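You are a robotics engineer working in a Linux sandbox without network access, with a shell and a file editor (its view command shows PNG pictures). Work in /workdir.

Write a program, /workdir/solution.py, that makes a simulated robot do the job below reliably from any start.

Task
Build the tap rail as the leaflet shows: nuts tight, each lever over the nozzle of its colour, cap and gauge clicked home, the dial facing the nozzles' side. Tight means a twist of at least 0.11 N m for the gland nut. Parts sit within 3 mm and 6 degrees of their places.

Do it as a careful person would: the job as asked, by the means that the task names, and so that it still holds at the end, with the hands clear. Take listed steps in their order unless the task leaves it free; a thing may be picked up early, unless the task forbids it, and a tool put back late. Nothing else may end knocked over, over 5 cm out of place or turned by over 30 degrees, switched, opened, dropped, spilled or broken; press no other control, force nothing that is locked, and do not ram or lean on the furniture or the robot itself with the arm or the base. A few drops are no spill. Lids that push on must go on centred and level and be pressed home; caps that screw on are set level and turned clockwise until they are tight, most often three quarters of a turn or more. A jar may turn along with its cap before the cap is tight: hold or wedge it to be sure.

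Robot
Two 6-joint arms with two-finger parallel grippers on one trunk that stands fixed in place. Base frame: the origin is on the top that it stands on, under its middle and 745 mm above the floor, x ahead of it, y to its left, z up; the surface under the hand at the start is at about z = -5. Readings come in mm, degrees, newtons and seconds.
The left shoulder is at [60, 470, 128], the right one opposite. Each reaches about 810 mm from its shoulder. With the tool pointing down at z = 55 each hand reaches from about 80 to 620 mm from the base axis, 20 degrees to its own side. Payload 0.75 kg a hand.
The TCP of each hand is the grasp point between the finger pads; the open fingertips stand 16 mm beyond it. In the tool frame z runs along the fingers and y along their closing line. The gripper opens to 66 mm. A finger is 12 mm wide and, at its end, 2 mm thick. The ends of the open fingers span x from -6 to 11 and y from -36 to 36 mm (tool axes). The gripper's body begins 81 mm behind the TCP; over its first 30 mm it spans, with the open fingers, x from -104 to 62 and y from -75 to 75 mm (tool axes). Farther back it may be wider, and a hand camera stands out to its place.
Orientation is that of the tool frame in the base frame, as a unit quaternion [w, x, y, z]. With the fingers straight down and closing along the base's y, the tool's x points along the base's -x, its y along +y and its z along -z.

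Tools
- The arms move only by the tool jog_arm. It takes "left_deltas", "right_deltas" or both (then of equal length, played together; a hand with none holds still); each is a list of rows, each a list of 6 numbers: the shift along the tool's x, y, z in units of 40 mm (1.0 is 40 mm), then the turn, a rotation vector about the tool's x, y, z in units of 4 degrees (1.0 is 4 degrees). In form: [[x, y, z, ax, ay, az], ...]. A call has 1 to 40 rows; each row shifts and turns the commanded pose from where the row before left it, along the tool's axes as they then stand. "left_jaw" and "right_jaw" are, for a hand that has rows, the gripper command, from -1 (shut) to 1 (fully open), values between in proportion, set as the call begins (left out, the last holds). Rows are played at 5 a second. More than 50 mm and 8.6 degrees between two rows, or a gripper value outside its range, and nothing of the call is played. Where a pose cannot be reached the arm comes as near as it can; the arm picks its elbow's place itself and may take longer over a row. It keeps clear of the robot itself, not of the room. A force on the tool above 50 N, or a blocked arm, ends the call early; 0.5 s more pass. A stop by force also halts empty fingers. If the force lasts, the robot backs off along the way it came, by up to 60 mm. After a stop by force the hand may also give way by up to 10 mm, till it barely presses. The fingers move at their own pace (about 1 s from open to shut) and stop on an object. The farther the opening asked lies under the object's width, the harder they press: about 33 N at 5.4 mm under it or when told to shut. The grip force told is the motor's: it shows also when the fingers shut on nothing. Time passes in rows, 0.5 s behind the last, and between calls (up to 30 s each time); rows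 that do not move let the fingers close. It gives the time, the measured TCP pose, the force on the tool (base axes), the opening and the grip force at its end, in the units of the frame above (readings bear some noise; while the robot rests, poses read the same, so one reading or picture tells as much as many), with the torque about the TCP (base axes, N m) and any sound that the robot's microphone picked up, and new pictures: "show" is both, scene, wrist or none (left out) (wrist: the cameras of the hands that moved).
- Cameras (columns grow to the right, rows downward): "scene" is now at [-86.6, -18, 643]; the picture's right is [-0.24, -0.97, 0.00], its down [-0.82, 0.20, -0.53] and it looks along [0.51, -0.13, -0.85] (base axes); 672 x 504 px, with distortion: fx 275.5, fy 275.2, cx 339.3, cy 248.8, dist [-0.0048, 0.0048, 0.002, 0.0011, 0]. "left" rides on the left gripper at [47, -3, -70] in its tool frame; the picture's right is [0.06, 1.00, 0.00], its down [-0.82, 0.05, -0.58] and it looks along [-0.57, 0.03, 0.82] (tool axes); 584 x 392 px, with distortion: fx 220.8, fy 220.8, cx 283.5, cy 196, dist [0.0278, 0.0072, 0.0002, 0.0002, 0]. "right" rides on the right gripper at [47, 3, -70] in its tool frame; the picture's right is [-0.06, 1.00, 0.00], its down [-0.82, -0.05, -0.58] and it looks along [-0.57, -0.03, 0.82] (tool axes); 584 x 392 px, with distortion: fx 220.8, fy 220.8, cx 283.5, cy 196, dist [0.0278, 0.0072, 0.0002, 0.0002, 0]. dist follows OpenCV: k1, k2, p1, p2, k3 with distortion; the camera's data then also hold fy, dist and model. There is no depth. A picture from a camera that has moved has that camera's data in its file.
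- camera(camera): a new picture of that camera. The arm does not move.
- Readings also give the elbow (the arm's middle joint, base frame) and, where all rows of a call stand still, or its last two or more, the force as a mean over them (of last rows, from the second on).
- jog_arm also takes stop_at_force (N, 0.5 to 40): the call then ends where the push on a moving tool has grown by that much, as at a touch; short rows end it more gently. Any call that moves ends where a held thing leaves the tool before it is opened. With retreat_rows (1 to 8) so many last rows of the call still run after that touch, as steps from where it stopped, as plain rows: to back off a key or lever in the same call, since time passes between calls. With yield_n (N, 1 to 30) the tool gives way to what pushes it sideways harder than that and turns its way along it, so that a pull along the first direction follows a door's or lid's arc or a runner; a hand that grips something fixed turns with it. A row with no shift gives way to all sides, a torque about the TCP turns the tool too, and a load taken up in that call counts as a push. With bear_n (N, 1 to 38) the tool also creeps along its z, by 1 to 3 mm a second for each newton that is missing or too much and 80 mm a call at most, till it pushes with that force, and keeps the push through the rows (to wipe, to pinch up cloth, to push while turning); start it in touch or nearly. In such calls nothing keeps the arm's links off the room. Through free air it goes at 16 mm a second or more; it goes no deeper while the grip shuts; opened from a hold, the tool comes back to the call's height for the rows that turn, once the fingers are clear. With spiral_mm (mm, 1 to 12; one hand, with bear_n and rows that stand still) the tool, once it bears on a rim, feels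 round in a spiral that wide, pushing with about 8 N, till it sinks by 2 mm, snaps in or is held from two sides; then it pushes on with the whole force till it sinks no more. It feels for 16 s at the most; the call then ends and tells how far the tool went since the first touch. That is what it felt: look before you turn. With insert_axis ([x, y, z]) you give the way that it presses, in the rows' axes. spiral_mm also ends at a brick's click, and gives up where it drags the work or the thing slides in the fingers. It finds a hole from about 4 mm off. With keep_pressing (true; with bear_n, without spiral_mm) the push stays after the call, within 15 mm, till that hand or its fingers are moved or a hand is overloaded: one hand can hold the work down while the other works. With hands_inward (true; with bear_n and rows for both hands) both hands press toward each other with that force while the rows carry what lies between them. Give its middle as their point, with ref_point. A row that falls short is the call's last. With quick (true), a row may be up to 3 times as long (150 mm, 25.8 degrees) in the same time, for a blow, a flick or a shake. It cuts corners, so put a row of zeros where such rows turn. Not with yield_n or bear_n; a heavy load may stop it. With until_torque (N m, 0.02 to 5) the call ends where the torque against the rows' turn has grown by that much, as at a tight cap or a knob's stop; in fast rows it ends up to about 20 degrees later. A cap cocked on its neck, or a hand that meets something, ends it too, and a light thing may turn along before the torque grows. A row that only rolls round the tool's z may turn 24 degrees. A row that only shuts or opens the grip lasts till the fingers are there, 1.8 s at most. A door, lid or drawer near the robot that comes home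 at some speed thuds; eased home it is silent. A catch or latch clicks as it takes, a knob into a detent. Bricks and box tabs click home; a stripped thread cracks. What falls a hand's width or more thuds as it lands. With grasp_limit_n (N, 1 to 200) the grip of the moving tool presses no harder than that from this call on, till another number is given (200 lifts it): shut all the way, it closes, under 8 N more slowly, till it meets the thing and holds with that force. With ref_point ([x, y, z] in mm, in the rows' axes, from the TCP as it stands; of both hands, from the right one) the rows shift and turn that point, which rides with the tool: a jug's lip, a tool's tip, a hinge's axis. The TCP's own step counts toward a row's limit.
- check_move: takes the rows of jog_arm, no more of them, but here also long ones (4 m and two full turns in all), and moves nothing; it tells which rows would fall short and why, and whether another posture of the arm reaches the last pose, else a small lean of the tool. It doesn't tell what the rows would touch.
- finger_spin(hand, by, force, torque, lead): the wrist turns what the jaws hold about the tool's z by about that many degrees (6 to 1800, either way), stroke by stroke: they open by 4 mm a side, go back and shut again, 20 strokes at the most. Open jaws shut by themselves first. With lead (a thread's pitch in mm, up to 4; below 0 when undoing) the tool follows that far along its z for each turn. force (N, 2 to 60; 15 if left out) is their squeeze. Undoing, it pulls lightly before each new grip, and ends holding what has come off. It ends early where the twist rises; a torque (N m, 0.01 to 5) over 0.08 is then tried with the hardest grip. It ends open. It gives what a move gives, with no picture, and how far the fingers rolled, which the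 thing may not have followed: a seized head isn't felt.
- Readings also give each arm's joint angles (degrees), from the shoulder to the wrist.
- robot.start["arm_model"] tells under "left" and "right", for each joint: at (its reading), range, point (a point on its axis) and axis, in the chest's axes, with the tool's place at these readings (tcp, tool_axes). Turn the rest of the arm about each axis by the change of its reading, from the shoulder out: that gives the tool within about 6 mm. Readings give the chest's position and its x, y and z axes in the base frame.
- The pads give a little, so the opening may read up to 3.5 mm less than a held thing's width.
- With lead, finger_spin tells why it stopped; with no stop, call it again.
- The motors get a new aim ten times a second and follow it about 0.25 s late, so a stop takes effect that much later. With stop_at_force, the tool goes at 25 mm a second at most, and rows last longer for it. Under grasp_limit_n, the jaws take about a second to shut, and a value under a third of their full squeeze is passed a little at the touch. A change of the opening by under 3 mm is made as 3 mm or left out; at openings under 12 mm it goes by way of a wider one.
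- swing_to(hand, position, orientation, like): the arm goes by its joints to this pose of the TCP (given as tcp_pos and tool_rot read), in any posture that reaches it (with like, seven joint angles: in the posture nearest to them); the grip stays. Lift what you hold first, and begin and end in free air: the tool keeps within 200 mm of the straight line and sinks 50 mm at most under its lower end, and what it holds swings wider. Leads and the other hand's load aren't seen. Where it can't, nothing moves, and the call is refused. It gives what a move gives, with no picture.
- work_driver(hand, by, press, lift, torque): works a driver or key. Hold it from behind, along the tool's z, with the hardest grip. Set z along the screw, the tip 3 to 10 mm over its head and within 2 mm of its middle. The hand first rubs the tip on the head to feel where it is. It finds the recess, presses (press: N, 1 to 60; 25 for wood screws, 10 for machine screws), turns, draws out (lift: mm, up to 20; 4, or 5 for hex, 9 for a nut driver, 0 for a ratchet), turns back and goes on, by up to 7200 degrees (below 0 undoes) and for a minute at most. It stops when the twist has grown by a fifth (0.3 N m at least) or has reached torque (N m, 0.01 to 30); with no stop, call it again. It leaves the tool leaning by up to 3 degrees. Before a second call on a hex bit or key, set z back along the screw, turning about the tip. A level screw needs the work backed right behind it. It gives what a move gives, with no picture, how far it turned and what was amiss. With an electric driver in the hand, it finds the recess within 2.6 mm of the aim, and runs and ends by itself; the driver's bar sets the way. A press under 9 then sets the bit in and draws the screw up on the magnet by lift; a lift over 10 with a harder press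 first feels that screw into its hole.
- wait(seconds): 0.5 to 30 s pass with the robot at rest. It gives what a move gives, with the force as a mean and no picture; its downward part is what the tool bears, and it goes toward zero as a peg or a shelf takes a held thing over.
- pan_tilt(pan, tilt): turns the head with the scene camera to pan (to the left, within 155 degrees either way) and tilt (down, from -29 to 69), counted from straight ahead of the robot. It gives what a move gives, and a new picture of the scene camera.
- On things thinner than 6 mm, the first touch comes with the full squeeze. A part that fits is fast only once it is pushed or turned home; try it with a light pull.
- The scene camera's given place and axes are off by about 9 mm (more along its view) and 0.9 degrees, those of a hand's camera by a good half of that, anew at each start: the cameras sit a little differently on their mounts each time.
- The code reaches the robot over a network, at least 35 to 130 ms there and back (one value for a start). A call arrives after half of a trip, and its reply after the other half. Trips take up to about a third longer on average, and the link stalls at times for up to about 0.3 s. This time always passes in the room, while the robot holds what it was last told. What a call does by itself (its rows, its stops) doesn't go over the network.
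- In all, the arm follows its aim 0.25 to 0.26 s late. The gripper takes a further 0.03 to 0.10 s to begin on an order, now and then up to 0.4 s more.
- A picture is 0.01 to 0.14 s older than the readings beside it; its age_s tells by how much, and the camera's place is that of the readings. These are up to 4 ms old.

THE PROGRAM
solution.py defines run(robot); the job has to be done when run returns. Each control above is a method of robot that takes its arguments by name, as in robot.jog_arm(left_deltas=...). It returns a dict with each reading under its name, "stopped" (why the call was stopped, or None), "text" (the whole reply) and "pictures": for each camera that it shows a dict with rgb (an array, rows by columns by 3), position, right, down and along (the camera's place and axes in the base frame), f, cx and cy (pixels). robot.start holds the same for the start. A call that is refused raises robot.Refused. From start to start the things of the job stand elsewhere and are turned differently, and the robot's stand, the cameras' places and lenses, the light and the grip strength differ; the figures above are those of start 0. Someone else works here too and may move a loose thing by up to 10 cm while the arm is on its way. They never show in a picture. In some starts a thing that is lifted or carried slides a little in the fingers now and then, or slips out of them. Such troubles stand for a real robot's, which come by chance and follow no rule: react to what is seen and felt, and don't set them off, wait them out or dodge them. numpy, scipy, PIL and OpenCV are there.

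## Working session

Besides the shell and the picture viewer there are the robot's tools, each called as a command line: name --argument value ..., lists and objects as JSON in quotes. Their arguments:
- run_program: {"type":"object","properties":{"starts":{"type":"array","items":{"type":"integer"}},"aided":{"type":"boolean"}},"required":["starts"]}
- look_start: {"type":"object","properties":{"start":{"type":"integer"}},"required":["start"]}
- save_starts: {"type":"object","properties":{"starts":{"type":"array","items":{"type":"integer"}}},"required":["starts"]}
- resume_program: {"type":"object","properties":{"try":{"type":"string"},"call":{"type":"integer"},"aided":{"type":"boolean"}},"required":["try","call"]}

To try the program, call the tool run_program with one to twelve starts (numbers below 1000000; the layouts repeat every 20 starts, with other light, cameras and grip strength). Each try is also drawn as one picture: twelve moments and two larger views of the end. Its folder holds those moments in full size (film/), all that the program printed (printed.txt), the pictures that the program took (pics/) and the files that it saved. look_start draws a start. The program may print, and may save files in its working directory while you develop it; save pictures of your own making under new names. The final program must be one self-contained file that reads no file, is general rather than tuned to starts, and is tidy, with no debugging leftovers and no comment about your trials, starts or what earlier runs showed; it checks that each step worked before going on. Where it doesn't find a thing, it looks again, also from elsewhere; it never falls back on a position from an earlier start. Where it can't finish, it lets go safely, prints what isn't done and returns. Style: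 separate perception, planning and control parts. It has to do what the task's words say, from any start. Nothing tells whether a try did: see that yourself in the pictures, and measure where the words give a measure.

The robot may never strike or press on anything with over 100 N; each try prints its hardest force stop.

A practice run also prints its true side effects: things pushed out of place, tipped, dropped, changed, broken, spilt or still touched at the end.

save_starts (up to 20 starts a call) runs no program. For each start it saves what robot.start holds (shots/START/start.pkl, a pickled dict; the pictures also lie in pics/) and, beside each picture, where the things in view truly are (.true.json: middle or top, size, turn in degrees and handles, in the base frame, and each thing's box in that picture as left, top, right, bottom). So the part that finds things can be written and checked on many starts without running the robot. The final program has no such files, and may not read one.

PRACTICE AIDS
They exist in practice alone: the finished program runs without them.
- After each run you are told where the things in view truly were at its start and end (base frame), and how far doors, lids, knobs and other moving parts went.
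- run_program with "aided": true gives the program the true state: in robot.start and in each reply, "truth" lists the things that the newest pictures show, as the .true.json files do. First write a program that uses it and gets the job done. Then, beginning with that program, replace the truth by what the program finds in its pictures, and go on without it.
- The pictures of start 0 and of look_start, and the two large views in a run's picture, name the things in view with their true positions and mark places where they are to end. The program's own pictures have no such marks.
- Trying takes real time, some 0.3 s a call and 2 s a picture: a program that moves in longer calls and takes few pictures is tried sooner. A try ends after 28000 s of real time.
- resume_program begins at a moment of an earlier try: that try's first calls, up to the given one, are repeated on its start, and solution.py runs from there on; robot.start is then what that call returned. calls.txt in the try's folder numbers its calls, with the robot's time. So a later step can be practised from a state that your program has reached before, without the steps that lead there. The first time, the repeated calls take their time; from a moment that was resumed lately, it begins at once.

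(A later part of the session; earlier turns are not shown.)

View /workdir/v/sc0.png

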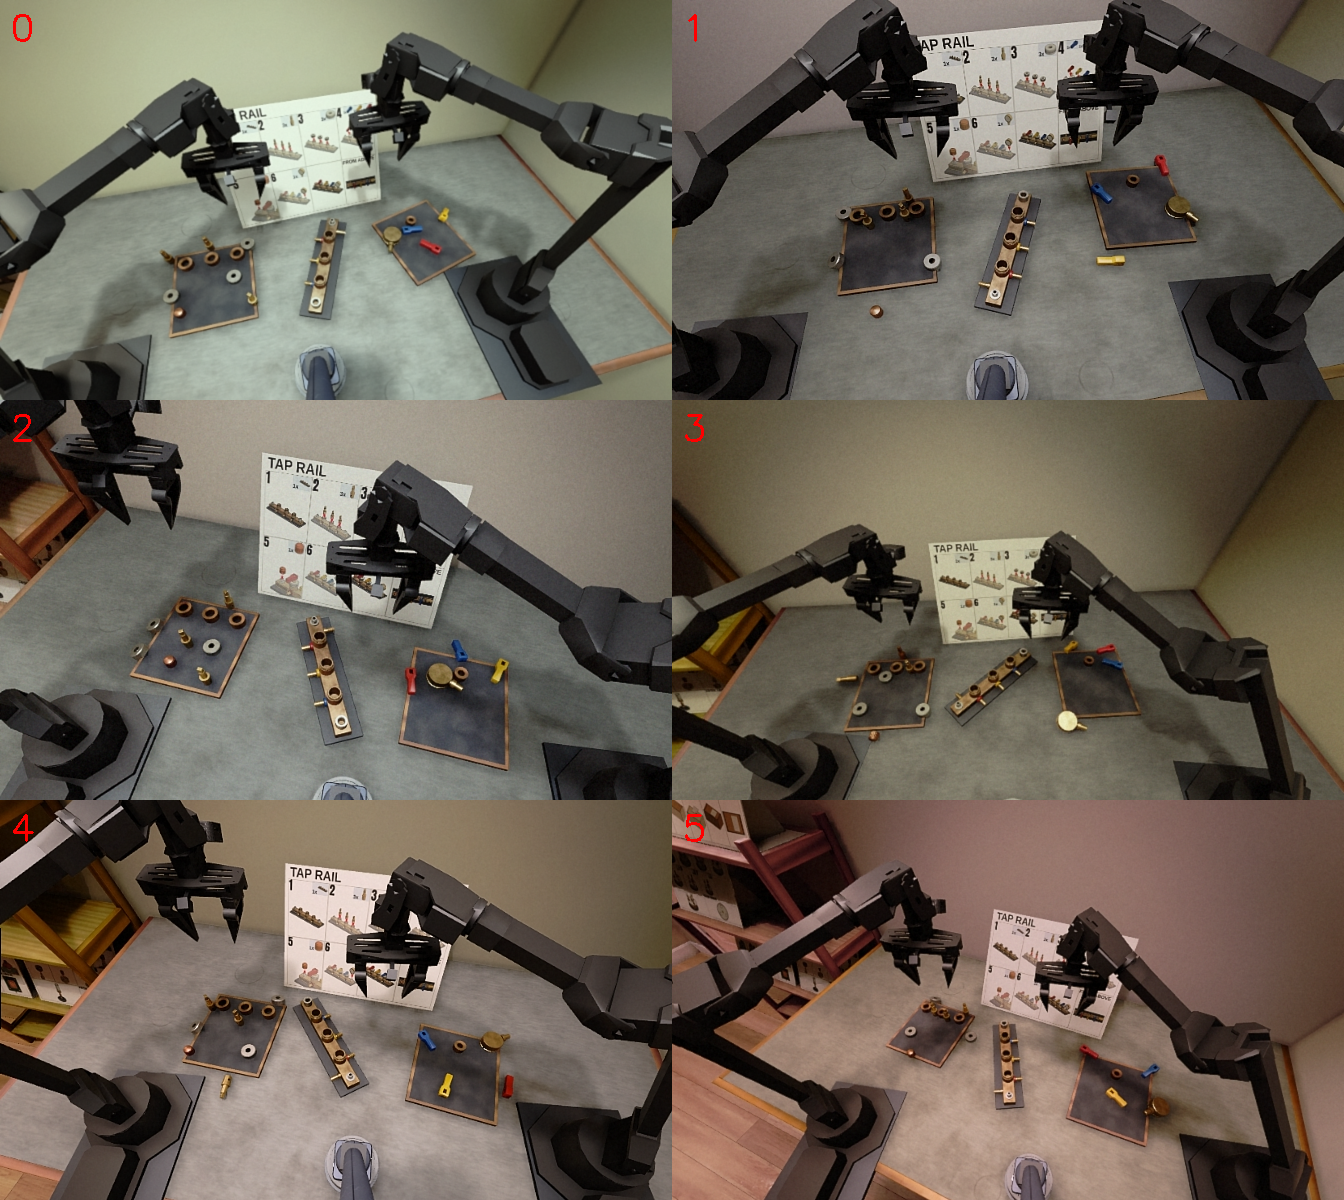

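```bash
cd /workdir; tail -n +161 layouts.txt | grep -v leafl | sed -e 's/\[20, 20, 55\]//; s/\[36, 36, 14\]//; s/\[20, 56, 14\]//; s/\[22, 22, 20\]//; s/\[50, 22, 76\]//; s/\[290, 79, 54\]//; s/  */ /g'
```

```text
--- 10 [373.3, 185.9, 214.8] [320.7, -146.9, 266.2] [-3.2, 56.1]
 blanking cap [123, 289, 15] -109 0 [5, 26] 
 blue tap lever [406, -274, 12] -74 0 [5, 19] 
 gland nut [189, 346, 10] -74 27 [-6, 25] 
 gland nut [117, 207, 9] -165 24 [-6, 23] 
 gland nut [265, 207, 12] 180 0 [5, 19] 
 pressure gauge [278, -417, 16] -148 90 [5, 27] 
 red tap lever [220, -227, 12] -21 0 [5, 19] 
 tap rail [240, -13, 22] -145 0 [-5, 49] 
 tap rail parts [231, 245, 8] [200, 220, 26] -82 0 [-5, 21] 
 tap rail parts [305, -306, 8] [200, 220, 25] -81 0 [-5, 20] 
 taper plug [323, 316, 33] 158 0 [5, 60] 
 taper plug [375, 123, 5] -170 86 [-7, 17] 
 taper plug [209, 239, 33] 87 0 [5, 60] 
 yellow tap lev [409, -388, 12] -56 0 [5, 19] 
--- 11 [310.1, 169.3, 267.0] [316.3, -155.5, 275.7] [-3.8, 60.6]
 blanking cap [259, 370, 20] -21 0 [10, 30] 
 blue tap lever [331, -361, 17] -113 0 [10, 24] 
 gland nut [366, 154, 17] 127 0 [10, 24] 
 gland nut [309, 263, 17] 46 0 [10, 24] 
 gland nut [285, 198, 17] -135 0 [10, 24] 
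 pressure gauge [259, -373, 21] -26 90 [10, 32] 
 red tap lever [136, -205, 13] -166 22 [-2, 28] 
 tap rail [271, -27, 27] 129 0 [0, 54] 
 tap rail parts [330, 262, 13] [200, 220, 26] -101 0 [0, 26] 
 tap rail parts [238, -295, 12] [200, 220, 25] -104 0 [0, 25] 
 taper plug [359, 335, 37] 12 0 [10, 65] 
 taper plug [391, 282, 37] -111 0 [10, 65] 
 taper plug [295, 341, 37] 161 0 [10, 65] 
 yellow tap lev [326, -252, 17] -55 0 [10, 24] 
--- 12 [336.3, 104.2, 216.0] [323.1, -141.7, 263.9] [-20.1, 60.2]
 blanking cap [156, 189, 8] 92 0 [-3, 18] 
 blue tap lever [394, -292, 12] 91 16 [-3, 27] 
 gland nut [323, 226, 14] -16 0 [7, 21] 
 gland nut [208, 166, 14] -48 0 [7, 21] 
 gland nut [274, 115, 14] 29 0 [7, 21] 
 pressure gauge [226, -390, 18] -46 90 [7, 29] 
 red tap lever [322, -290, 14] -175 0 [7, 21] 
 tap rail [291, -72, 24] 40 0 [-3, 51] 
 tap rail parts [291, 180, 10] [200, 220, 26] -89 0 [-3, 23] 
 tap rail parts [289, -393, 10] [200, 220, 25] -81 0 [-3, 22] 
 taper plug [396, 91, 35] 89 0 [7, 62] 
 taper plug [241, 226, 35] -96 0 [7, 62] 
 taper plug [397, 147, 35] 173 0 [7, 62] 
 yellow tap lev [253, -314, 14] -15 0 [7, 21] 
--- 13 [327.4, 129.9, 212.4] [328.5, -128.4, 260.2] [1.2, 64.1]
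 blanking cap [90, 252, 3] 43 0 [-7, 13] 
 blue tap lever [397, -344, 10] -130 0 [3, 17] 
 gland nut [194, 302, 10] 179 0 [3, 17] 
 gland nut [363, 197, 7] 103 25 [-7, 21] 
 gland nut [189, 140, 10] -104 0 [3, 17] 
 pressure gauge [464, -320, 14] -137 90 [3, 25] 
 red tap lever [448, -221, 10] -97 0 [3, 17] 
 tap rail [250, -24, 20] -121 0 [-7, 47] 
 tap rail parts [230, 246, 6] [200, 220, 26] -77 0 [-7, 19] 
 tap rail parts [367, -283, 5] [200, 220, 25] -81 0 [-7, 18] 
 taper plug [237, 397, 2] -168 87 [-13, 18] 
 taper plug [311, 304, 30] 154 0 [3, 58] 
 taper plug [216, 238, 30] -15 0 [3, 58] 
 yellow tap lev [351, -216, 10] -142 0 [3, 17] 
--- 14 [375.0, 182.3, 214.6] [329.4, -124.5, 251.9] [-6.4, 67.1]
 blanking cap [163, 346, 15] -39 0 [5, 26] 
 blue tap lever [397, -320, 12] 77 0 [5, 19] 
 gland nut [215, 327, 12] -169 0 [5, 19] 
 gland nut [170, 220, 12] -118 0 [5, 19] 
 gland nut [277, 222, 12] -94 0 [5, 19] 
 pressure gauge [311, -364, 16] 75 90 [5, 27] 
 red tap lever [332, -238, 12] -98 0 [5, 19] 
 tap rail [219, -37, 22] -150 0 [-5, 49] 
 tap rail parts [247, 258, 8] [200, 220, 26] -82 0 [-5, 21] 
 tap rail parts [321, -297, 8] [200, 220, 25] -82 0 [-5, 20] 
 taper plug [287, 315, 33] 52 0 [5, 60] 
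 taper plug [225, 251, 33] 24 0 [5, 60] 
 taper plug [400, 145, 5] -155 87 [-9, 19] 
 yellow tap lev [251, -184, 4] -175 90 [-8, 17] 
--- 15 [299.1, 189.2, 302.1] [282.2, -57.7, 241.6] [5.4, 59.4]
 blanking cap [99, 265, 2] 88 0 [-9, 12] 
 blue tap lever [264, -269, 8] -26 0 [1, 15] 
 gland nut [204, 336, 8] -33 0 [1, 15] 
 gland nut [325, 246, 8] -77 0 [1, 15] 
 gland nut [273, 186, 8] 102 0 [1, 15] 
 pressure gauge [401, -209, 12] -6 90 [1, 23] 
 red tap lever [478, -243, 8] -82 0 [1, 15] 
 tap rail [322, -55, 18] 3 0 [-9, 45] 
 tap rail parts [260, 263, 4] [200, 220, 26] -76 0 [-9, 17] 
 tap rail parts [376, -296, 4] [200, 220, 25] -86 0 [-9, 16] 
 taper plug [383, 151, 1] 0 87 [-14, 17] 
 taper plug [271, 344, 29] 35 0 [1, 56] 
 taper plug [365, 287, 29] -58 0 [1, 56] 
 yellow tap lev [408, -365, 8] -166 0 [1, 15] 
--- 16 [366.1, 200.1, 216.4] [276.7, -83.7, 266.3] [5.2, 51.1]
 blanking cap [203, 306, 17] -90 0 [7, 27] 
 blue tap lever [395, -318, 12] -38 19 [-3, 26] 
 gland nut [276, 360, 14] 11 0 [7, 21] 
 gland nut [215, 413, 11] -30 27 [-6, 29] 
 gland nut [252, 238, 14] 135 0 [7, 21] 
 pressure gauge [297, -370, 14] -107 85 [-7, 34] 
 red tap lever [221, -352, 14] -1 0 [7, 21] 
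 tap rail [270, 36, 24] 81 0 [-3, 51] 
 tap rail parts [273, 307, 10] [200, 220, 26] -90 0 [-3, 23] 
 tap rail parts [276, -253, 10] [200, 220, 25] -90 0 [-3, 22] 
 taper plug [296, 416, 25] 88 0 [-3, 52] 
 taper plug [378, 274, 35] -10 0 [7, 62] 
 taper plug [370, 392, 35] -139 0 [7, 62] 
 yellow tap lev [284, -220, 14] 156 0 [7, 21] 
--- 17 [362.6, 205.7, 210.1] [340.4, -92.1, 209.6] [-4.8, 62.0]
 blanking cap [104, 256, 1] -75 0 [-9, 11] 
 blue tap lever [302, -222, 8] -15 0 [1, 15] 
 gland nut [201, 339, 8] 52 0 [1, 15] 
 gland nut [167, 160, 8] -111 0 [1, 15] 
 gland nut [281, 197, 8] 75 0 [1, 15] 
 pressure gauge [322, -358, 12] -101 90 [1, 23] 
 red tap lever [398, -254, 8] 142 0 [1, 15] 
 tap rail [260, 7, 18] 163 0 [-9, 45] 
 tap rail parts [249, 254, 4] [200, 220, 26] -88 0 [-9, 17] 
 tap rail parts [296, -309, 3] [200, 220, 25] -84 0 [-9, 16] 
 taper plug [352, 344, 28] -23 0 [1, 56] 
 taper plug [249, 271, 28] 145 0 [1, 56] 
 taper plug [409, 223, 0] 79 87 [-13, 14] 
 yellow tap lev [266, -303, 8] 99 0 [1, 15] 
--- 18 [393.7, 287.2, 217.1] [340.6, -90.1, 216.1] [9.5, 68.0]
 blanking cap [217, 330, 18] 161 0 [7, 28] 
 blue tap lever [245, -204, 14] -157 0 [7, 21] 
 gland nut [190, 283, 11] 87 25 [-3, 26] 
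 gland nut [428, 302, 12] 78 30 [-3, 28] 
 gland nut [279, 175, 12] 87 28 [-3, 27] 
 pressure gauge [293, -340, 18] -117 90 [7, 29] 
 red tap lever [169, -345, 14] -110 0 [7, 21] 
 tap rail [203, -6, 24] -131 0 [-3, 51] 
 tap rail parts [308, 278, 10] [200, 220, 26] -98 0 [-3, 23] 
 tap rail parts [229, -276, 10] [200, 220, 25] -98 0 [-3, 22] 
 taper plug [292, 287, 35] 11 0 [7, 62] 
 taper plug [330, 332, 35] 52 0 [7, 62] 
 taper plug [368, 240, 35] 73 0 [7, 62] 
 yellow tap lev [168, -189, 14] 115 0 [7, 21] 
--- 19 [295.4, 194.6, 290.3] [282.9, -56.9, 243.7] [-4.1, 63.3]
 blanking cap [180, 299, 3] 124 0 [-7, 13] 
 blue tap lever [398, -191, 10] -107 0 [3, 17] 
 gland nut [438, 212, 7] -178 26 [-9, 23] 
 gland nut [308, 303, 10] 13 0 [3, 17] 
 gland nut [280, 204, 10] 136 0 [3, 17] 
 pressure gauge [451, -319, 14] 105 90 [3, 25] 
 red tap lever [311, -289, 10] 94 0 [3, 17] 
 tap rail [307, 2, 20] 6 0 [-7, 47] 
 tap rail parts [315, 287, 6] [200, 220, 26] -83 0 [-7, 19] 
 tap rail parts [394, -288, 5] [200, 220, 25] -82 0 [-7, 18] 
 taper plug [399, 388, 30] -173 0 [3, 58] 
 taper plug [469, 328, 3] -73 86 [-10, 16] 
 taper plug [413, 325, 30] -166 0 [3, 58] 
 yellow tap lev [337, -364, 10] 20 0 [3, 17] 
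```

View /workdir/v/sc6.png

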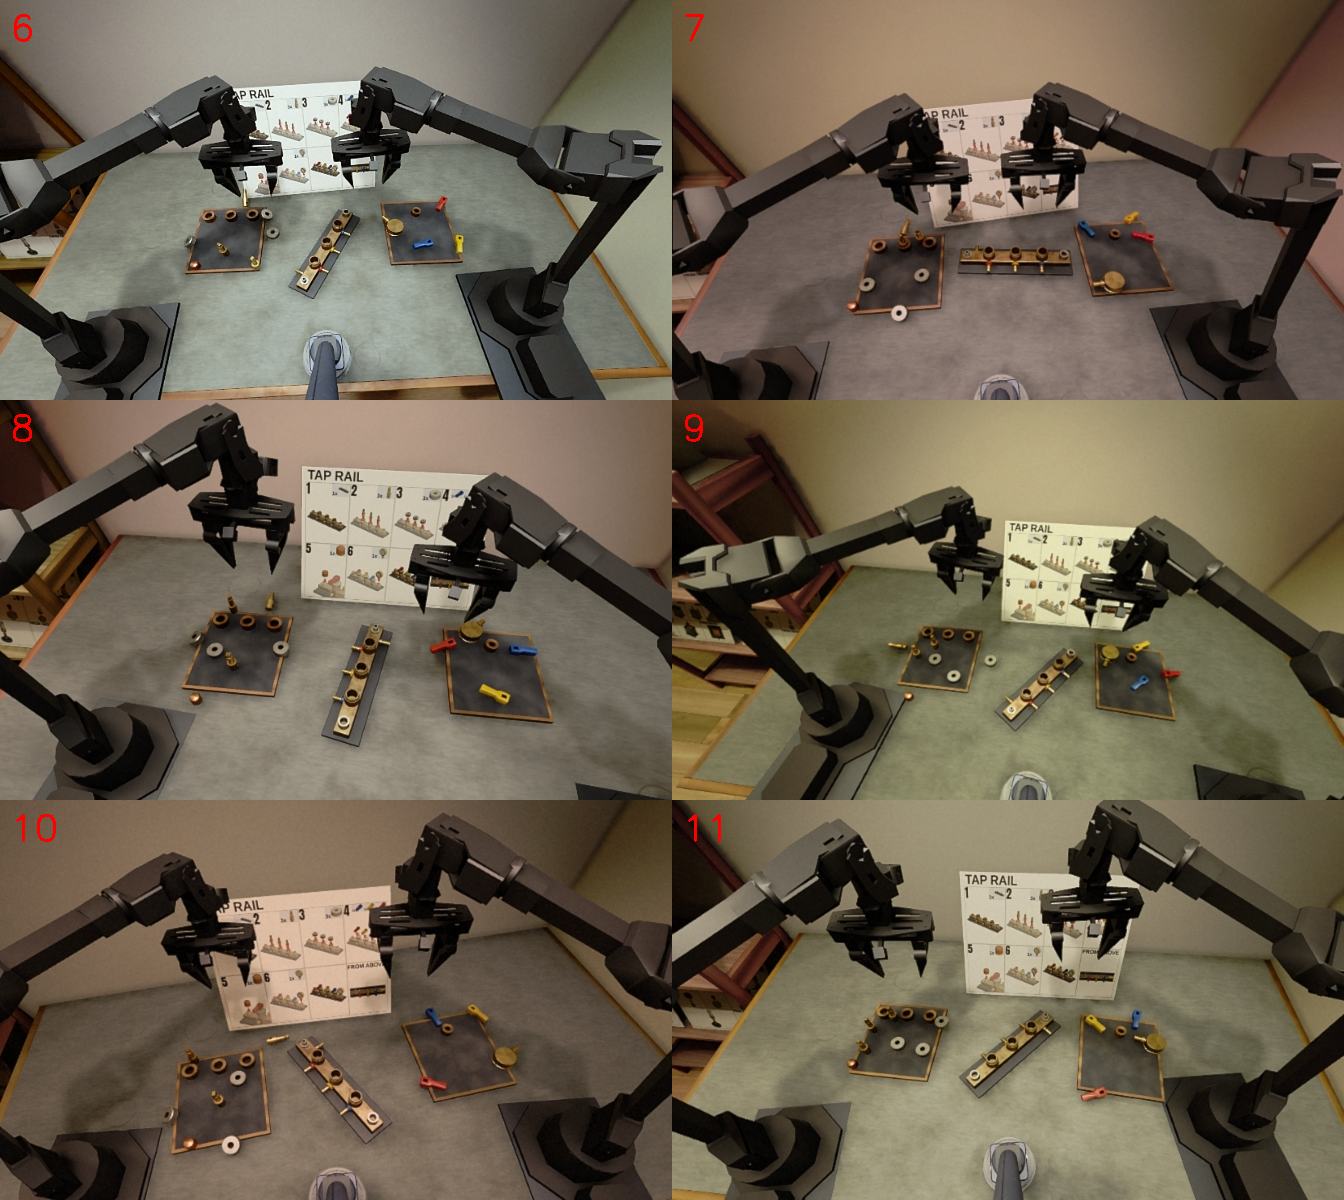

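View /workdir/v/sc12.png

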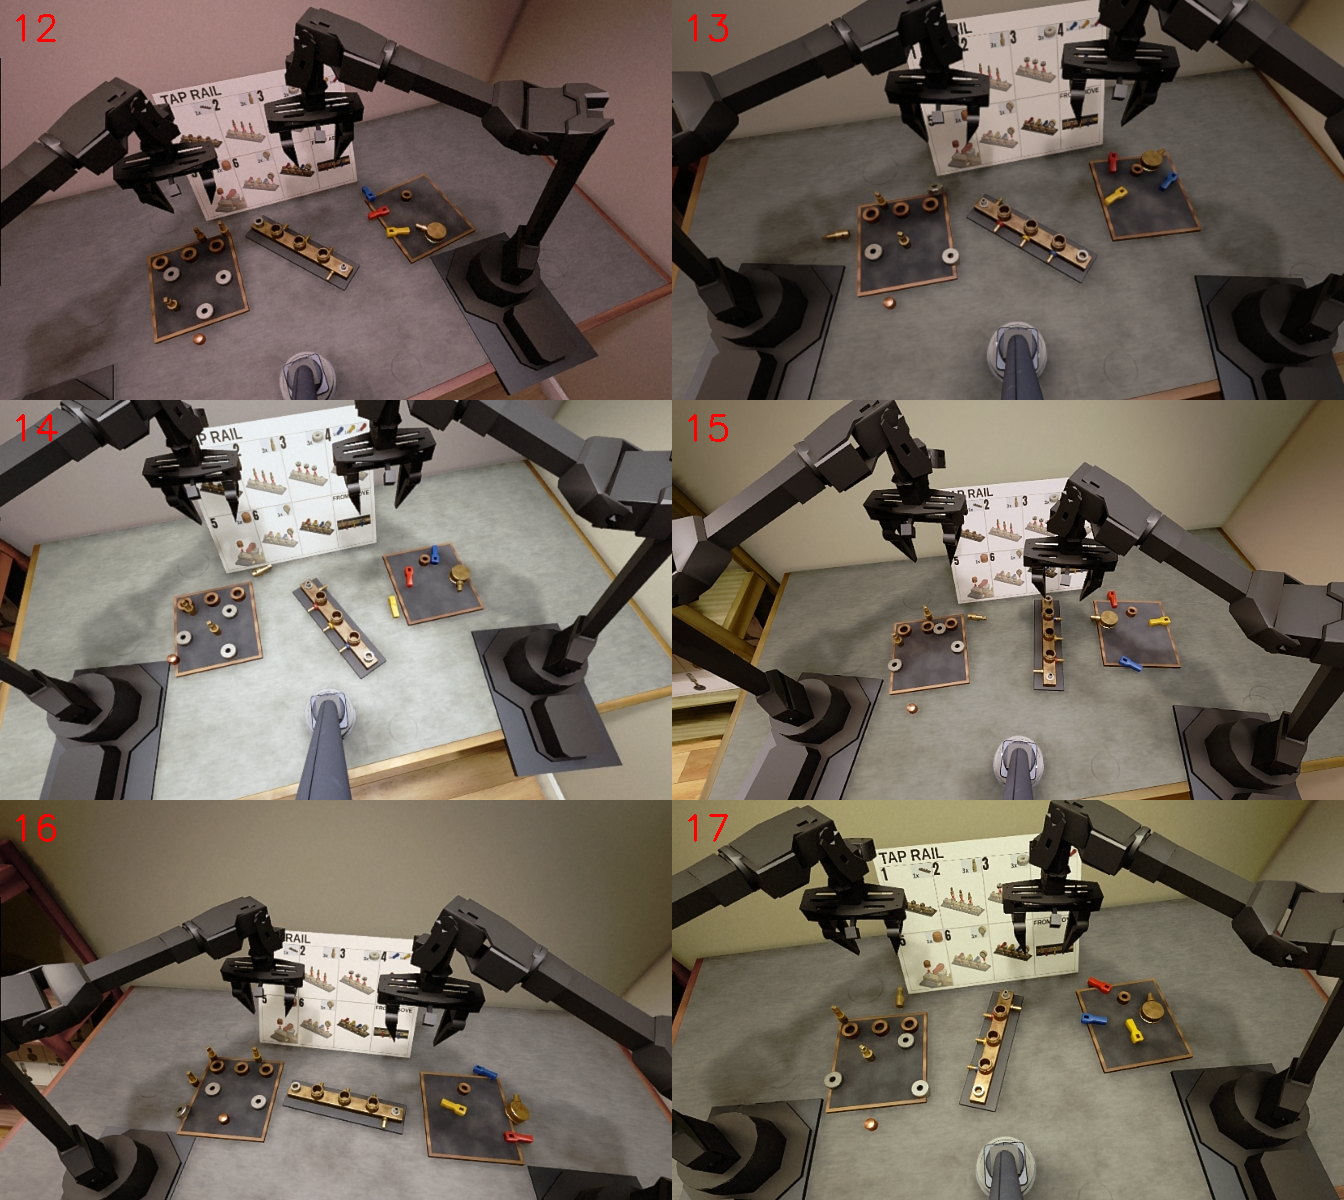

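```bash
mkdir -p /workdir/dev && cd /workdir && cat > dev/explib.py <<'EOF'
import numpy as np, pickle, cv2, time, os
from scipy.spatial.transform import Rotation as Rot
def q2R(q): return Rot.from_quat([q[1],q[2],q[3],q[0]]).as_matrix()
def R2q(R):
    q=Rot.from_matrix(R).as_quat(); return [float(q[3]),float(q[0]),float(q[1]),float(q[2])]
def rz(a): return Rot.from_euler('z',a,degrees=True).as_matrix()
def ry(a): return Rot.from_euler('y',a,degrees=True).as_matrix()
def rx(a): return Rot.from_euler('x',a,degrees=True).as_matrix()
DOWN=np.diag([-1.,1,-1])
def tool(yaw=0,pitch=0): return rz(yaw)@ry(-pitch)@DOWN
class Ex:
    def __init__(s,robot):
        s.r=robot; s.last=robot.start; s.log=[('start',{},robot.start)]
    def call(s,name,**k):
        r=getattr(s.r,name)(**k); s.last=r if 'left_tcp_pos' in r else s.last; s.log.append((name,k,r)); return r
    def pose(s,h): return np.array(s.last[h+'_tcp_pos'],float),q2R(s.last[h+'_tool_rot'])
    def rows(s,p0,R0,p1,R1,step=30,astep=7):
        rv=Rot.from_matrix(R0.T@R1).as_rotvec()
        n=int(max(1,np.ceil(np.linalg.norm(p1-p0)/step),np.ceil(np.degrees(np.linalg.norm(rv))/astep)))
        out=[];R=R0
        for i in range(n):
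            out.append([*(R.T@(p1-p0)/n/40),*(np.degrees(rv)/n/4)]); R=R@Rot.from_rotvec(rv/n).as_matrix()
        return [[float(v) for v in r] for r in out]
    def go(s,h,p,R,jaw=None,show=None,**k):
        p=np.array(p,float)
        p0,R0=s.pose(h); rows=s.rows(p0,R0,p,R)+[[0]*6]*2
        kw={h+'_deltas':rows}
        if jaw is not None: kw[h+'_jaw']=jaw
        if show: kw['show']=show
        r=s.call('jog_arm',**kw,**k); s.rep(h,p,R); return r
    def rep(s,h,p=None,R=None):
        p1,R1=s.pose(h); r=s.last
        print(len(s.log)-1,h,'t',r['t'],'pos',p1,'err',None if p is None else np.round(p1-p,1),None if R is None else np.round(np.degrees(Rot.from_matrix(R1@R.T).as_rotvec()),1),'F',r[h+'_ft_force'],'T',r[h+'_wrist_torque'],'w',r[h+'_gripper_width'],r[h+'_grasp_force'],'J',r[h+'_joint angles'],r['stopped'])
    def save(s):
        pickle.dump(s.log,open('log.pkl','wb'))
EOF
cat > dev/e1.py <<'EOF'
def run(robot):
    e=Ex(robot)
    print(os.getcwd(), os.listdir('.'), [a for a in dir(robot) if not a.startswith('_')])
    print(robot.start.get('truth'))
    try:
        r=e.go('right',[250,-400,280],tool(0)); print(r['text'])
        for i in range(3):
            e.call('jog_arm',right_deltas=[[0]*6]); e.rep('right')
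        e.go('left',[250,400,280],tool(0))
        r=e.call('pan_tilt',pan=-5,tilt=42); print(r['text'])
        for y,z in ((70,190),(-50,200),(-50,110),(70,110)):
            e.go('left',[380,y,z+60],tool(-20,50))
            e.go('left',[390,y,z],tool(-5,70),show='wrist')
        e.go('left',[300,200,250],tool(0))
        for y,z in ((-190,190),(-190,110),(-120,150)):
            e.go('right',[380,y,z+60],tool(20,50))
            e.go('right',[390,y,z],tool(5,70),show='wrist')
        e.go('right',[300,-200,250],tool(0))
        r=e.go('right',[300,-63,130],tool(0),show='wrist'); print(r['text'], r.keys())
        e.go('right',[255,-30,110],tool(68),show='wrist')
        e.go('right',[255,-100,110],tool(68),show='wrist')
    finally:
        e.save()
EOF
cat dev/explib.py dev/e1.py > solution.py
```

```text
(no output)
```

run_program --starts '[0]' --aided true

```text
start 0: the program ran to its end; ended at 50 s after 25 calls; force stops 0; side effects: none; picture: runs/003_start0/film.png
truly, at the start (base frame, mm): tap rail middle [255.0, -63.0, 22.0], turned 158.0 degrees; taper plug middle [369.0, 226.0, 32.0], turned 14.0 degrees; red tap lever middle [239.0, -352.0, 12.0], turned 134.0 degrees; taper plug middle [187.0, 124.0, 32.0], turned -41.0 degrees; yellow tap lever middle [336.0, -438.0, 11.0], turned 45.0 degrees; taper plug middle [358.0, 332.0, 22.0], turned -125.0 degrees; blue tap lever middle [303.0, -324.0, 12.0], turned -6.0 degrees; gland nut middle [357.0, 129.0, 12.0], turned 130.0 degrees; gland nut middle [246.0, 317.0, 12.0], turned -12.0 degrees; gland nut middle [265.0, 168.0, 12.0], turned -83.0 degrees; blanking cap middle [198.0, 294.0, 15.0], turned 74.0 degrees; pressure gauge middle [282.0, -255.0, 16.0], turned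 65.0 degrees; tap rail parts board middle [260.0, 221.0, 8.0], turned -89.0 degrees; tap rail leaflet middle [528.0, -64.0, 127.0], turned -87.0 degrees; tap rail parts board middle [274.0, -347.0, 7.0], turned -75.0 degrees
truly, at the end (base frame, mm): tap rail middle [255.0, -63.0, 22.0], turned 158.0 degrees; taper plug middle [369.0, 226.0, 32.0], turned 14.0 degrees; red tap lever middle [239.0, -352.0, 12.0], turned 134.0 degrees; taper plug middle [187.0, 124.0, 32.0], turned -41.0 degrees; yellow tap lever middle [336.0, -438.0, 11.0], turned 45.0 degrees; taper plug middle [358.0, 332.0, 22.0], turned -125.0 degrees; blue tap lever middle [303.0, -324.0, 12.0], turned -6.0 degrees; gland nut middle [357.0, 129.0, 12.0], turned 130.0 degrees; gland nut middle [246.0, 317.0, 12.0], turned -12.0 degrees; gland nut middle [265.0, 168.0, 12.0], turned -83.0 degrees; blanking cap middle [198.0, 294.0, 15.0], turned 74.0 degrees; pressure gauge middle [282.0, -255.0, 16.0], turned 65.0 degrees; tap rail parts board middle [260.0, 221.0, 8.0], turned -89.0 degrees; tap rail leaflet middle [528.0, -64.0, 127.0], turned -87.0 degrees; tap rail parts board middle [274.0, -347.0, 7.0], turned -75.0 degrees
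.9, -103.5, 53.2, 139.0] None
20 right t 38.4 pos [ 377.  -117.9  193. ] err [ -3.    2.1 -17. ] [-1.7  1.   0. ] F [0.2, -0.2, -3.5] T [0.05, -0.1, 0.13] w 66.0 0.0 J [60.0, 1.6, 0.0, 108.0, -48.6, 41.0, 68.8] None
21 right t 40.2 pos [ 394.4 -120.2  168.4] err [ 4.4 -0.2 18.4] [ 1.8 -1.1 -0.1] F [0.6, 0.3, 2.9] T [0.06, 0.16, 0.1] w 66.0 0.0 J [66.2, 11.9, 0.0, 114.3, -90.9, 55.7, 123.2] None
22 right t 43.3 pos [ 297.  -200.7  245.9] err [-3.  -0.7 -4.1] [-0.6  0.2  0. ] F [-3.0, -4.0, -3.6] T [0.06, -0.18, -0.03] w 66.0 0.1 J [48.8, 0.4, 0.0, 86.2, -0.2, 94.0, 48.7] None
23 right t 45.7 pos [302.1 -64.5 130.4] err [ 2.1 -1.5  0.4] [-0.5  0.1  0.1] F [-2.2, -4.6, -0.3] T [-0.14, 0.03, -0.01] w 66.0 0.0 J [59.2, 24.3, 0.0, 74.8, -0.1, 81.4, 59.0] None
t: 45.7
left_tcp_pos: [298.6, 197.9, 243.6]
left_tool_rot: [-0.003, 0.0, 1.0, 0.004]
left_ft_force: [-1.6, 0.3, -3.5]
left_mean force: [-1.11, 1.08, -3.24]
left_wrist_torque: [-0.11, -0.16, 0.0]
left_gripper_width: 66.0
left_grasp_force: 0.1
left_joint angles: [48.8, 0.9, 0.0, 86.0, 0.0, 93.7, 48.7]
left_elbow: [101.8, 422.0, 426.9]
right_tcp_pos: [302.1, -64.5, 130.4]
right_tool_rot: [-0.001, -0.001, 1.0, -0.004]
right_ft_force: [-2.2, -4.6, -0.3]
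right_mean force: [-3.3, -5.74, -0.66]
right_wrist_torque: [-0.14, 0.03, -0.01]
right_gripper_width: 66.0
right_grasp_force: 0.0
right_joint angles: [59.2, 24.3, 0.0, 74.8, -0.1, 81.4, 59.0]
right_elbow: [150.8, -317.1, 377.1]
right joints allow a turn about the tool's z of: [110.0, -230.0]
chest position: [0.1, 0.1, 128.1]
chest axes: [[1.0, 0.0, 0.0], [0.0, 1.0, 0.0], [0.0, 0.0, 1.0]]
head pan, tilt: [-4.9, 42.0] dict_keys(['stopped', 'text', 't', 'left_tcp_pos', 'left_tool_rot', 'left_ft_force', 'left_mean force', 'left_wrist_torque', 'left_gripper_width', 'left_grasp_force', 'left_joint angles', 'left_elbow', 'right_tcp_pos', 'right_tool_rot', 'right_ft_force', 'right_mean force', 'right_wrist_torque', 'right_gripper_width', 'right_grasp_force', 'right_joint angles', 'right_elbow', "right joints allow a turn about the tool's z of", 'chest position', 'chest axes', 'head pan, tilt', 'truth', 'pictures'])
24 right t 48.6 pos [255.1 -28.2 109.3] err [ 0.1  1.8 -0.7] [ 0.1 -0.2 -0.3] F [-3.1, -7.9, -1.4] T [0.13, -0.11, -0.01] w 66.0 0.1 J [66.2, 26.8, 0.0, 74.7, -0.2, 78.4, -1.5] None
25 right t 50.2 pos [ 255.5 -100.3  103.6] err [ 0.5 -0.3 -6.4] [-0.7  0.4  0.2] F [4.0, 8.5, 0.0] T [-0.16, -0.01, 0.04] w 66.0 0.0 J [62.1, 15.5, 0.0, 93.5, 0.0, 71.9, -6.1] None
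```

```bash
cd /workdir; ls -R runs/003_start0 | head -60; cut -c1-260 runs/003_start0/printed.txt | grep -v "^left_\|^right_\|^chest" | head -50; cat runs/003_start0/calls.txt | cut -c1-150 | head -8
```

```text
runs/003_start0:
calls.txt
film
film.png
log.pkl
pics
printed.txt
solution.py

runs/003_start0/film:
00_0s.png
01_8s.png
02_9s.png
03_15s.png
04_20s.png
05_25s.png
06_25s.png
07_31s.png
08_37s.png
09_43s.png
10_49s.png
11_50s.png

runs/003_start0/pics:
000_left.json
000_left.png
000_right.json
000_right.png
000_scene.json
000_scene.png
007_scene.json
007_scene.png
009_left.json
009_left.png
012_left.json
012_left.png
015_left.json
015_left.png
017_left.json
017_left.png
022_right.json
022_right.png
024_right.json
024_right.png
027_right.json
027_right.png
030_right.json
030_right.png
031_right.json
031_right.png
033_right.json
033_right.png
/workdir/runs/003_start0 ['.link', 'solution.py', 'printed.txt', 'pics'] ['Refused', 'start']
[{'name': 'tap rail', 'centre': [255.0, -63.0, 22.0], 'size': [290.0, 79.0, 54.0], 'yaw': 158.0, 'tilt': 0, 'foot_top_z': [-5.0, 49.0]}, {'name': 'taper plug', 'centre': [369.0, 226.0, 32.0], 'size': [20.0, 20.0, 55.0], 'yaw': 14.0, 'tilt': 0, 'foot_top_z': [5
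1 right t 2.6 pos [ 252.4 -400.   278.9] err [ 2.4  0.  -1.1] [ 0.2 -0.1  0.1] F [3.9, 1.9, 2.7] T [-0.11, -0.01, -0.02] w 66.0 0.0 J [19.8, -28.3, 0.0, 107.1, 0.2, 101.1, 19.7] None
t: 2.6
right joints allow a turn about the tool's z of: [150.0, -190.0]
head pan, tilt: [-13.8, 58.1]
2 right t 3.3 pos [ 252.3 -400.   278.8] err None None F [3.6, 0.7, 2.5] T [-0.07, 0.02, -0.04] w 66.0 0.1 J [19.8, -28.3, 0.0, 107.1, 0.2, 101.1, 19.7] None
3 right t 4.1 pos [ 252.3 -400.   278.8] err None None F [4.5, 0.5, 3.1] T [-0.05, 0.03, -0.01] w 66.0 0.0 J [19.8, -28.3, 0.0, 107.1, 0.2, 101.1, 19.7] None
4 right t 4.8 pos [ 252.3 -400.   278.8] err None None F [3.1, 1.7, 3.5] T [-0.03, 0.01, 0.0] w 66.0 0.0 J [19.8, -28.3, 0.0, 107.1, 0.2, 101.1, 19.7] None
5 left t 8.2 pos [247.7 398.9 278. ] err [-2.3 -1.1 -2. ] [-0.7 -0.3  0. ] F [2.2, -1.5, 2.3] T [0.0, -0.18, 0.02] w 66.0 0.1 J [20.2, -29.4, 0.0, 108.0, 0.6, 100.8, 20.2] None
t: 9.4
head pan, tilt: [-4.9, 42.0]
7 left t 12.8 pos [381.3  74.7 248. ] err [ 1.3  4.7 -2. ] [0.9 0.8 0.1] F [-2.8, 5.2, -1.2] T [0.13, 0.11, 0.08] w 66.0 0.1 J [62.6, 6.3, 0.0, 91.5, -41.8, 50.8, 60.5] None
8 left t 14.6 pos [391.   67.2 194.3] err [ 1.  -2.8  4.3] [-1.  -0.6 -0. ] F [0.9, -0.5, 1.6] T [-0.07, 0.16, -0.13] w 66.0 0.0 J [69.6, 16.9, 0.0, 100.3, -82.8, 58.9, 111.7] None
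9 left t 16.5 pos [378.2 -51.1 255.2] err [-1.8 -1.1 -4.8] [ 0.8  0.  -0.2] F [-4.1, 9.3, -4.7] T [-0.12, -0.11, -0.13] w 66.0 0.1 J [69.6, 30.3, 0.0, 54.5, -40.2, 64.6, 56.6] None
10 left t 18.3 pos [393.2 -52.7 205.5] err [ 3.2 -2.7  5.5] [-0.8 -0.1 -0.2] F [0.7, -0.7, 2.1] T [-0.06, 0.1, -0.23] w 66.0 0.0 J [73.9, 37.8, 0.0, 62.9, -72.8, 66.3, 94.0] None
11 left t 20.0 pos [376.7 -50.5 152.5] err [ -3.3  -0.5 -17.5] [1.8 0.5 0.5] F [3.3, -9.3, -0.1] T [0.16, -0.04, 0.16] w 66.0 0.1 J [69.9, 32.6, 0.0, 70.0, -47.6, 53.2, 70.9] None
12 left t 21.8 pos [393.  -46.8 122.2] err [ 3.   3.2 12.2] [-0.8  0.  -0.5] F [-1.5, 8.6, 1.4] T [-0.05, 0.15, -0.16] w 66.0 0.1 J [73.6, 41.9, 0.0, 71.9, -78.9, 62.5, 107.9] None
13 left t 23.7 pos [378.   69.1 162.3] err [-2.  -0.9 -7.7] [ 0.2 -0.2  0.7] F [2.9, -6.4, -0.7] T [0.14, -0.04, 0.13] w 66.0 0.2 J [63.7, 11.1, 0.0, 102.5, -55.6, 40.8, 79.9] None
14 left t 25.5 pos [391.   71.6 118.9] err [1.  1.6 8.9] [-0.6 -0.2 -0.5] F [-1.2, 3.4, 1.1] T [-0.05, 0.15, -0.1] w 66.0 0.0 J [69.2, 23.8, 0.0, 106.0, -90.5, 57.3, 125.7] None
15 left t 28.6 pos [298.6 197.9 243.5] err [-1.4 -2.1 -6.5] [0.5 0.3 0. ] F [-1.5, 1.6, -3.3] T [-0.09, -0.17, 0.04] w 66.0 0.1 J [48.8, 0.9, 0.0, 86.0, -0.1, 93.6, 48.7] None
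16 right t 31.4 pos [ 378.8 -190.1  252.9] err [-1.2 -0.1  2.9] [ 0.1 -0.  -0.6] F [0.3, -1.2, 1.8] T [-0.03, 0.13, -0.07] w 66.0 0.1 J [52.7, -12.6, 0.0, 112.7, -38.9, 41.9, 53.8] None
17 right t 33.1 pos [ 389.7 -190.   192.7] err [-0.3  0.   2.7] [ 0.2 -0.3  0.7] F [0.5, 0.0, 1.8] T [0.04, 0.0, 0.13] w 66.0 0.1 J [61.4, -1.7, 0.0, 126.2, -91.6, 51.1, 118.9] None
18 right t 34.9 pos [ 377.2 -193.9  156.2] err [ -2.8  -3.9 -13.8] [-1.8  0.9 -0.3] F [0.3, 0.7, -2.9] T [-0.14, -0.03, -0.09] w 66.0 0.0 J [52.6, -6.5, 0.0, 125.2, -56.0, 30.5, 74.2] None
19 right t 36.7 pos [ 393.7 -185.9  123.2] err [ 3.7  4.1 13.2] [ 1.6 -0.8  0.2] F [0.5, -0.2, 3.5] T [0.04, 0.14, 0.07] w 66.0 0.0 J [61.2, 9.0, 0.0, 129.9, -103.5, 53.2, 139.0] None
20 right t 38.4 pos [ 377.  -117.9  193. ] err [ -3.    2.1 -17. ] [-1.7  1.   0. ] F [0.2, -0.2, -3.5] T [0.05, -0.1, 0.13] w 66.0 0.0 J [60.0, 1.6, 0.0, 108.0, -48.6, 41.0, 68.8] None
21 right t 40.2 pos [ 394.4 -120.2  168.4] err [ 4.4 -0.2 18.4] [ 1.8 -1.1 -0.1] F [0.6, 0.3, 2.9] T [0.06, 0.16, 0.1] w 66.0 0.0 J [66.2, 11.9, 0.0, 114.3, -90.9, 55.7, 123.2] None
22 right t 43.3 pos [ 297.  -200.7  245.9] err [-3.  -0.7 -4.1] [-0.6  0.2  0. ] F [-3.0, -4.0, -3.6] T [0.06, -0.18, -0.03] w 66.0 0.1 J [48.8, 0.4, 0.0, 86.2, -0.2, 94.0, 48.7] None
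23 right t 45.7 pos [302.1 -64.5 130.4] err [ 2.1 -1.5  0.4] [-0.5  0.1  0.1] F [-2.2, -4.6, -0.3] T [-0.14, 0.03, -0.01] w 66.0 0.0 J [59.2, 24.3, 0.0, 74.8, -0.1, 81.4, 59.0] None
t: 45.7
right joints allow a turn about the tool's z of: [110.0, -230.0]
head pan, tilt: [-4.9, 42.0] dict_keys(['stopped', 'text', 't', 'left_tcp_pos', 'left_tool_rot', 'left_ft_force', 'left_mean force', 'left_wrist_torque', 'left_gripper_width', 'left_grasp_force', 'left_joint angles', 'left_elbow', 'right_tcp_pos', 'right_tool_
24 right t 48.6 pos [255.1 -28.2 109.3] err [ 0.1  1.8 -0.7] [ 0.1 -0.2 -0.3] F [-3.1, -7.9, -1.4] T [0.13, -0.11, -0.01] w 66.0 0.1 J [66.2, 26.8, 0.0, 74.7, -0.2, 78.4, -1.5] None
25 right t 50.2 pos [ 255.5 -100.3  103.6] err [ 0.5 -0.3 -6.4] [-0.7  0.4  0.2] F [4.0, 8.5, 0.0] T [-0.16, -0.01, 0.04] w 66.0 0.0 J [62.1, 15.5, 0.0, 93.5, 0.0, 71.9, -6.1] None
1 2.6 s jog_arm
2 3.3 s jog_arm
3 4.1 s jog_arm
4 4.8 s jog_arm
5 8.2 s jog_arm
6 9.4 s pan_tilt
7 12.8 s jog_arm
8 14.6 s jog_arm
```

View /workdir/runs/003_start0/film.png

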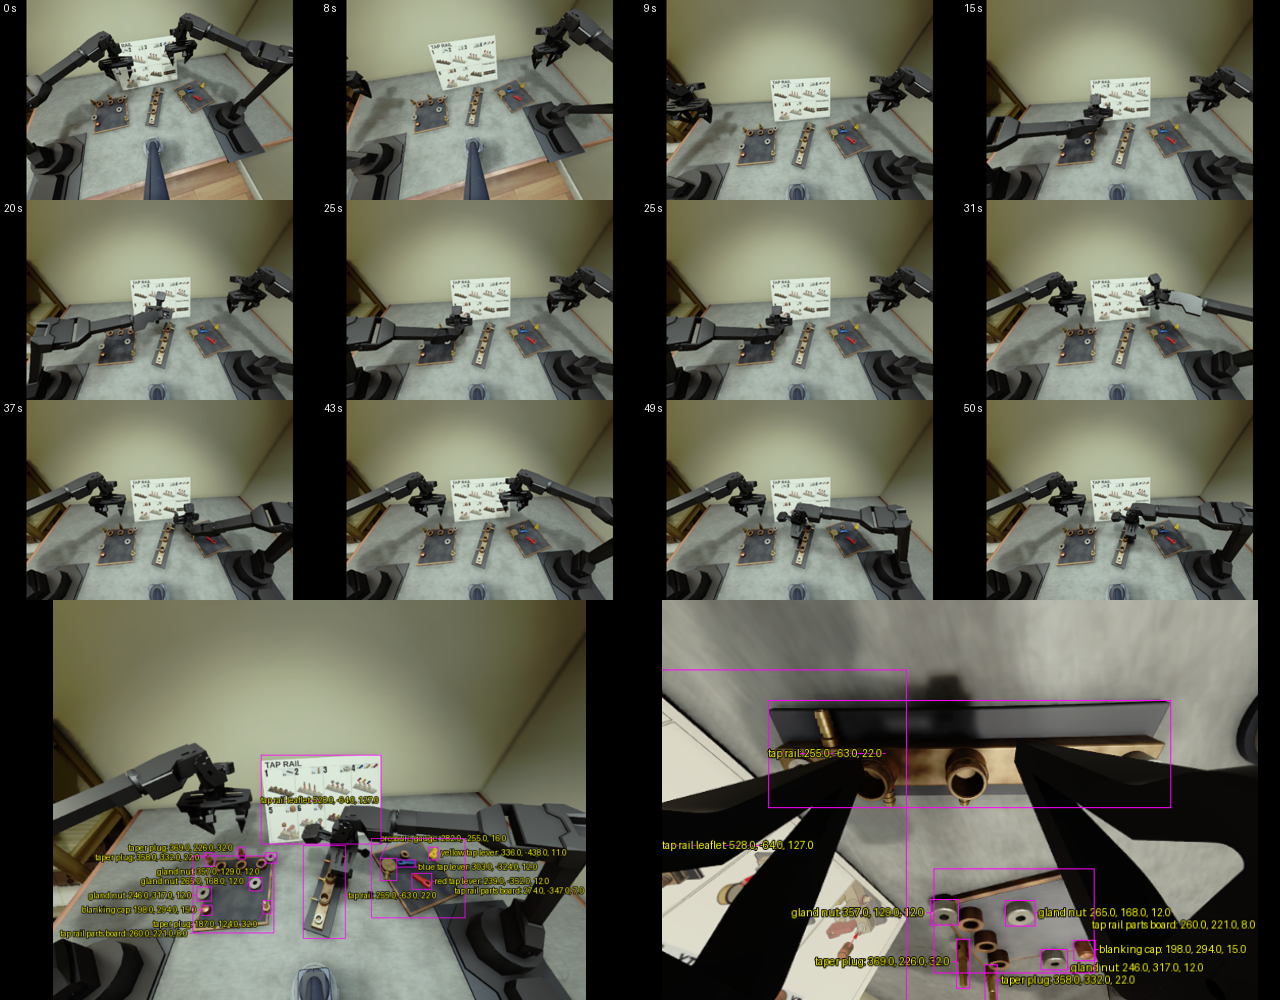

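```bash
cd /workdir; python3 -c "
import cv2,pickle,numpy as np
L=pickle.load(open('runs/003_start0/log.pkl','rb'))
ims={}
for i,(n,k,r) in enumerate(L):
    for c,p in r.get('pictures',{}).items():
        if i>0 and c!='scene': ims[i]=p['rgb'][::-1,::-1,::-1]
print(list(ims))
f=lambda a:cv2.resize(np.ascontiguousarray(a),None,fx=1.35,fy=1.35,interpolation=cv2.INTER_CUBIC)
cv2.imwrite('v/a.png',np.vstack([np.hstack([f(ims[8]),f(ims[10])]),np.hstack([f(ims[14]),f(ims[12])])]))
cv2.imwrite('v/b.png',np.vstack([np.hstack([f(ims[17]),f(ims[21])]),np.hstack([f(ims[19]),f(ims[23])])]))
"
```

```text
[8, 10, 12, 14, 17, 19, 21, 23, 24, 25]
```

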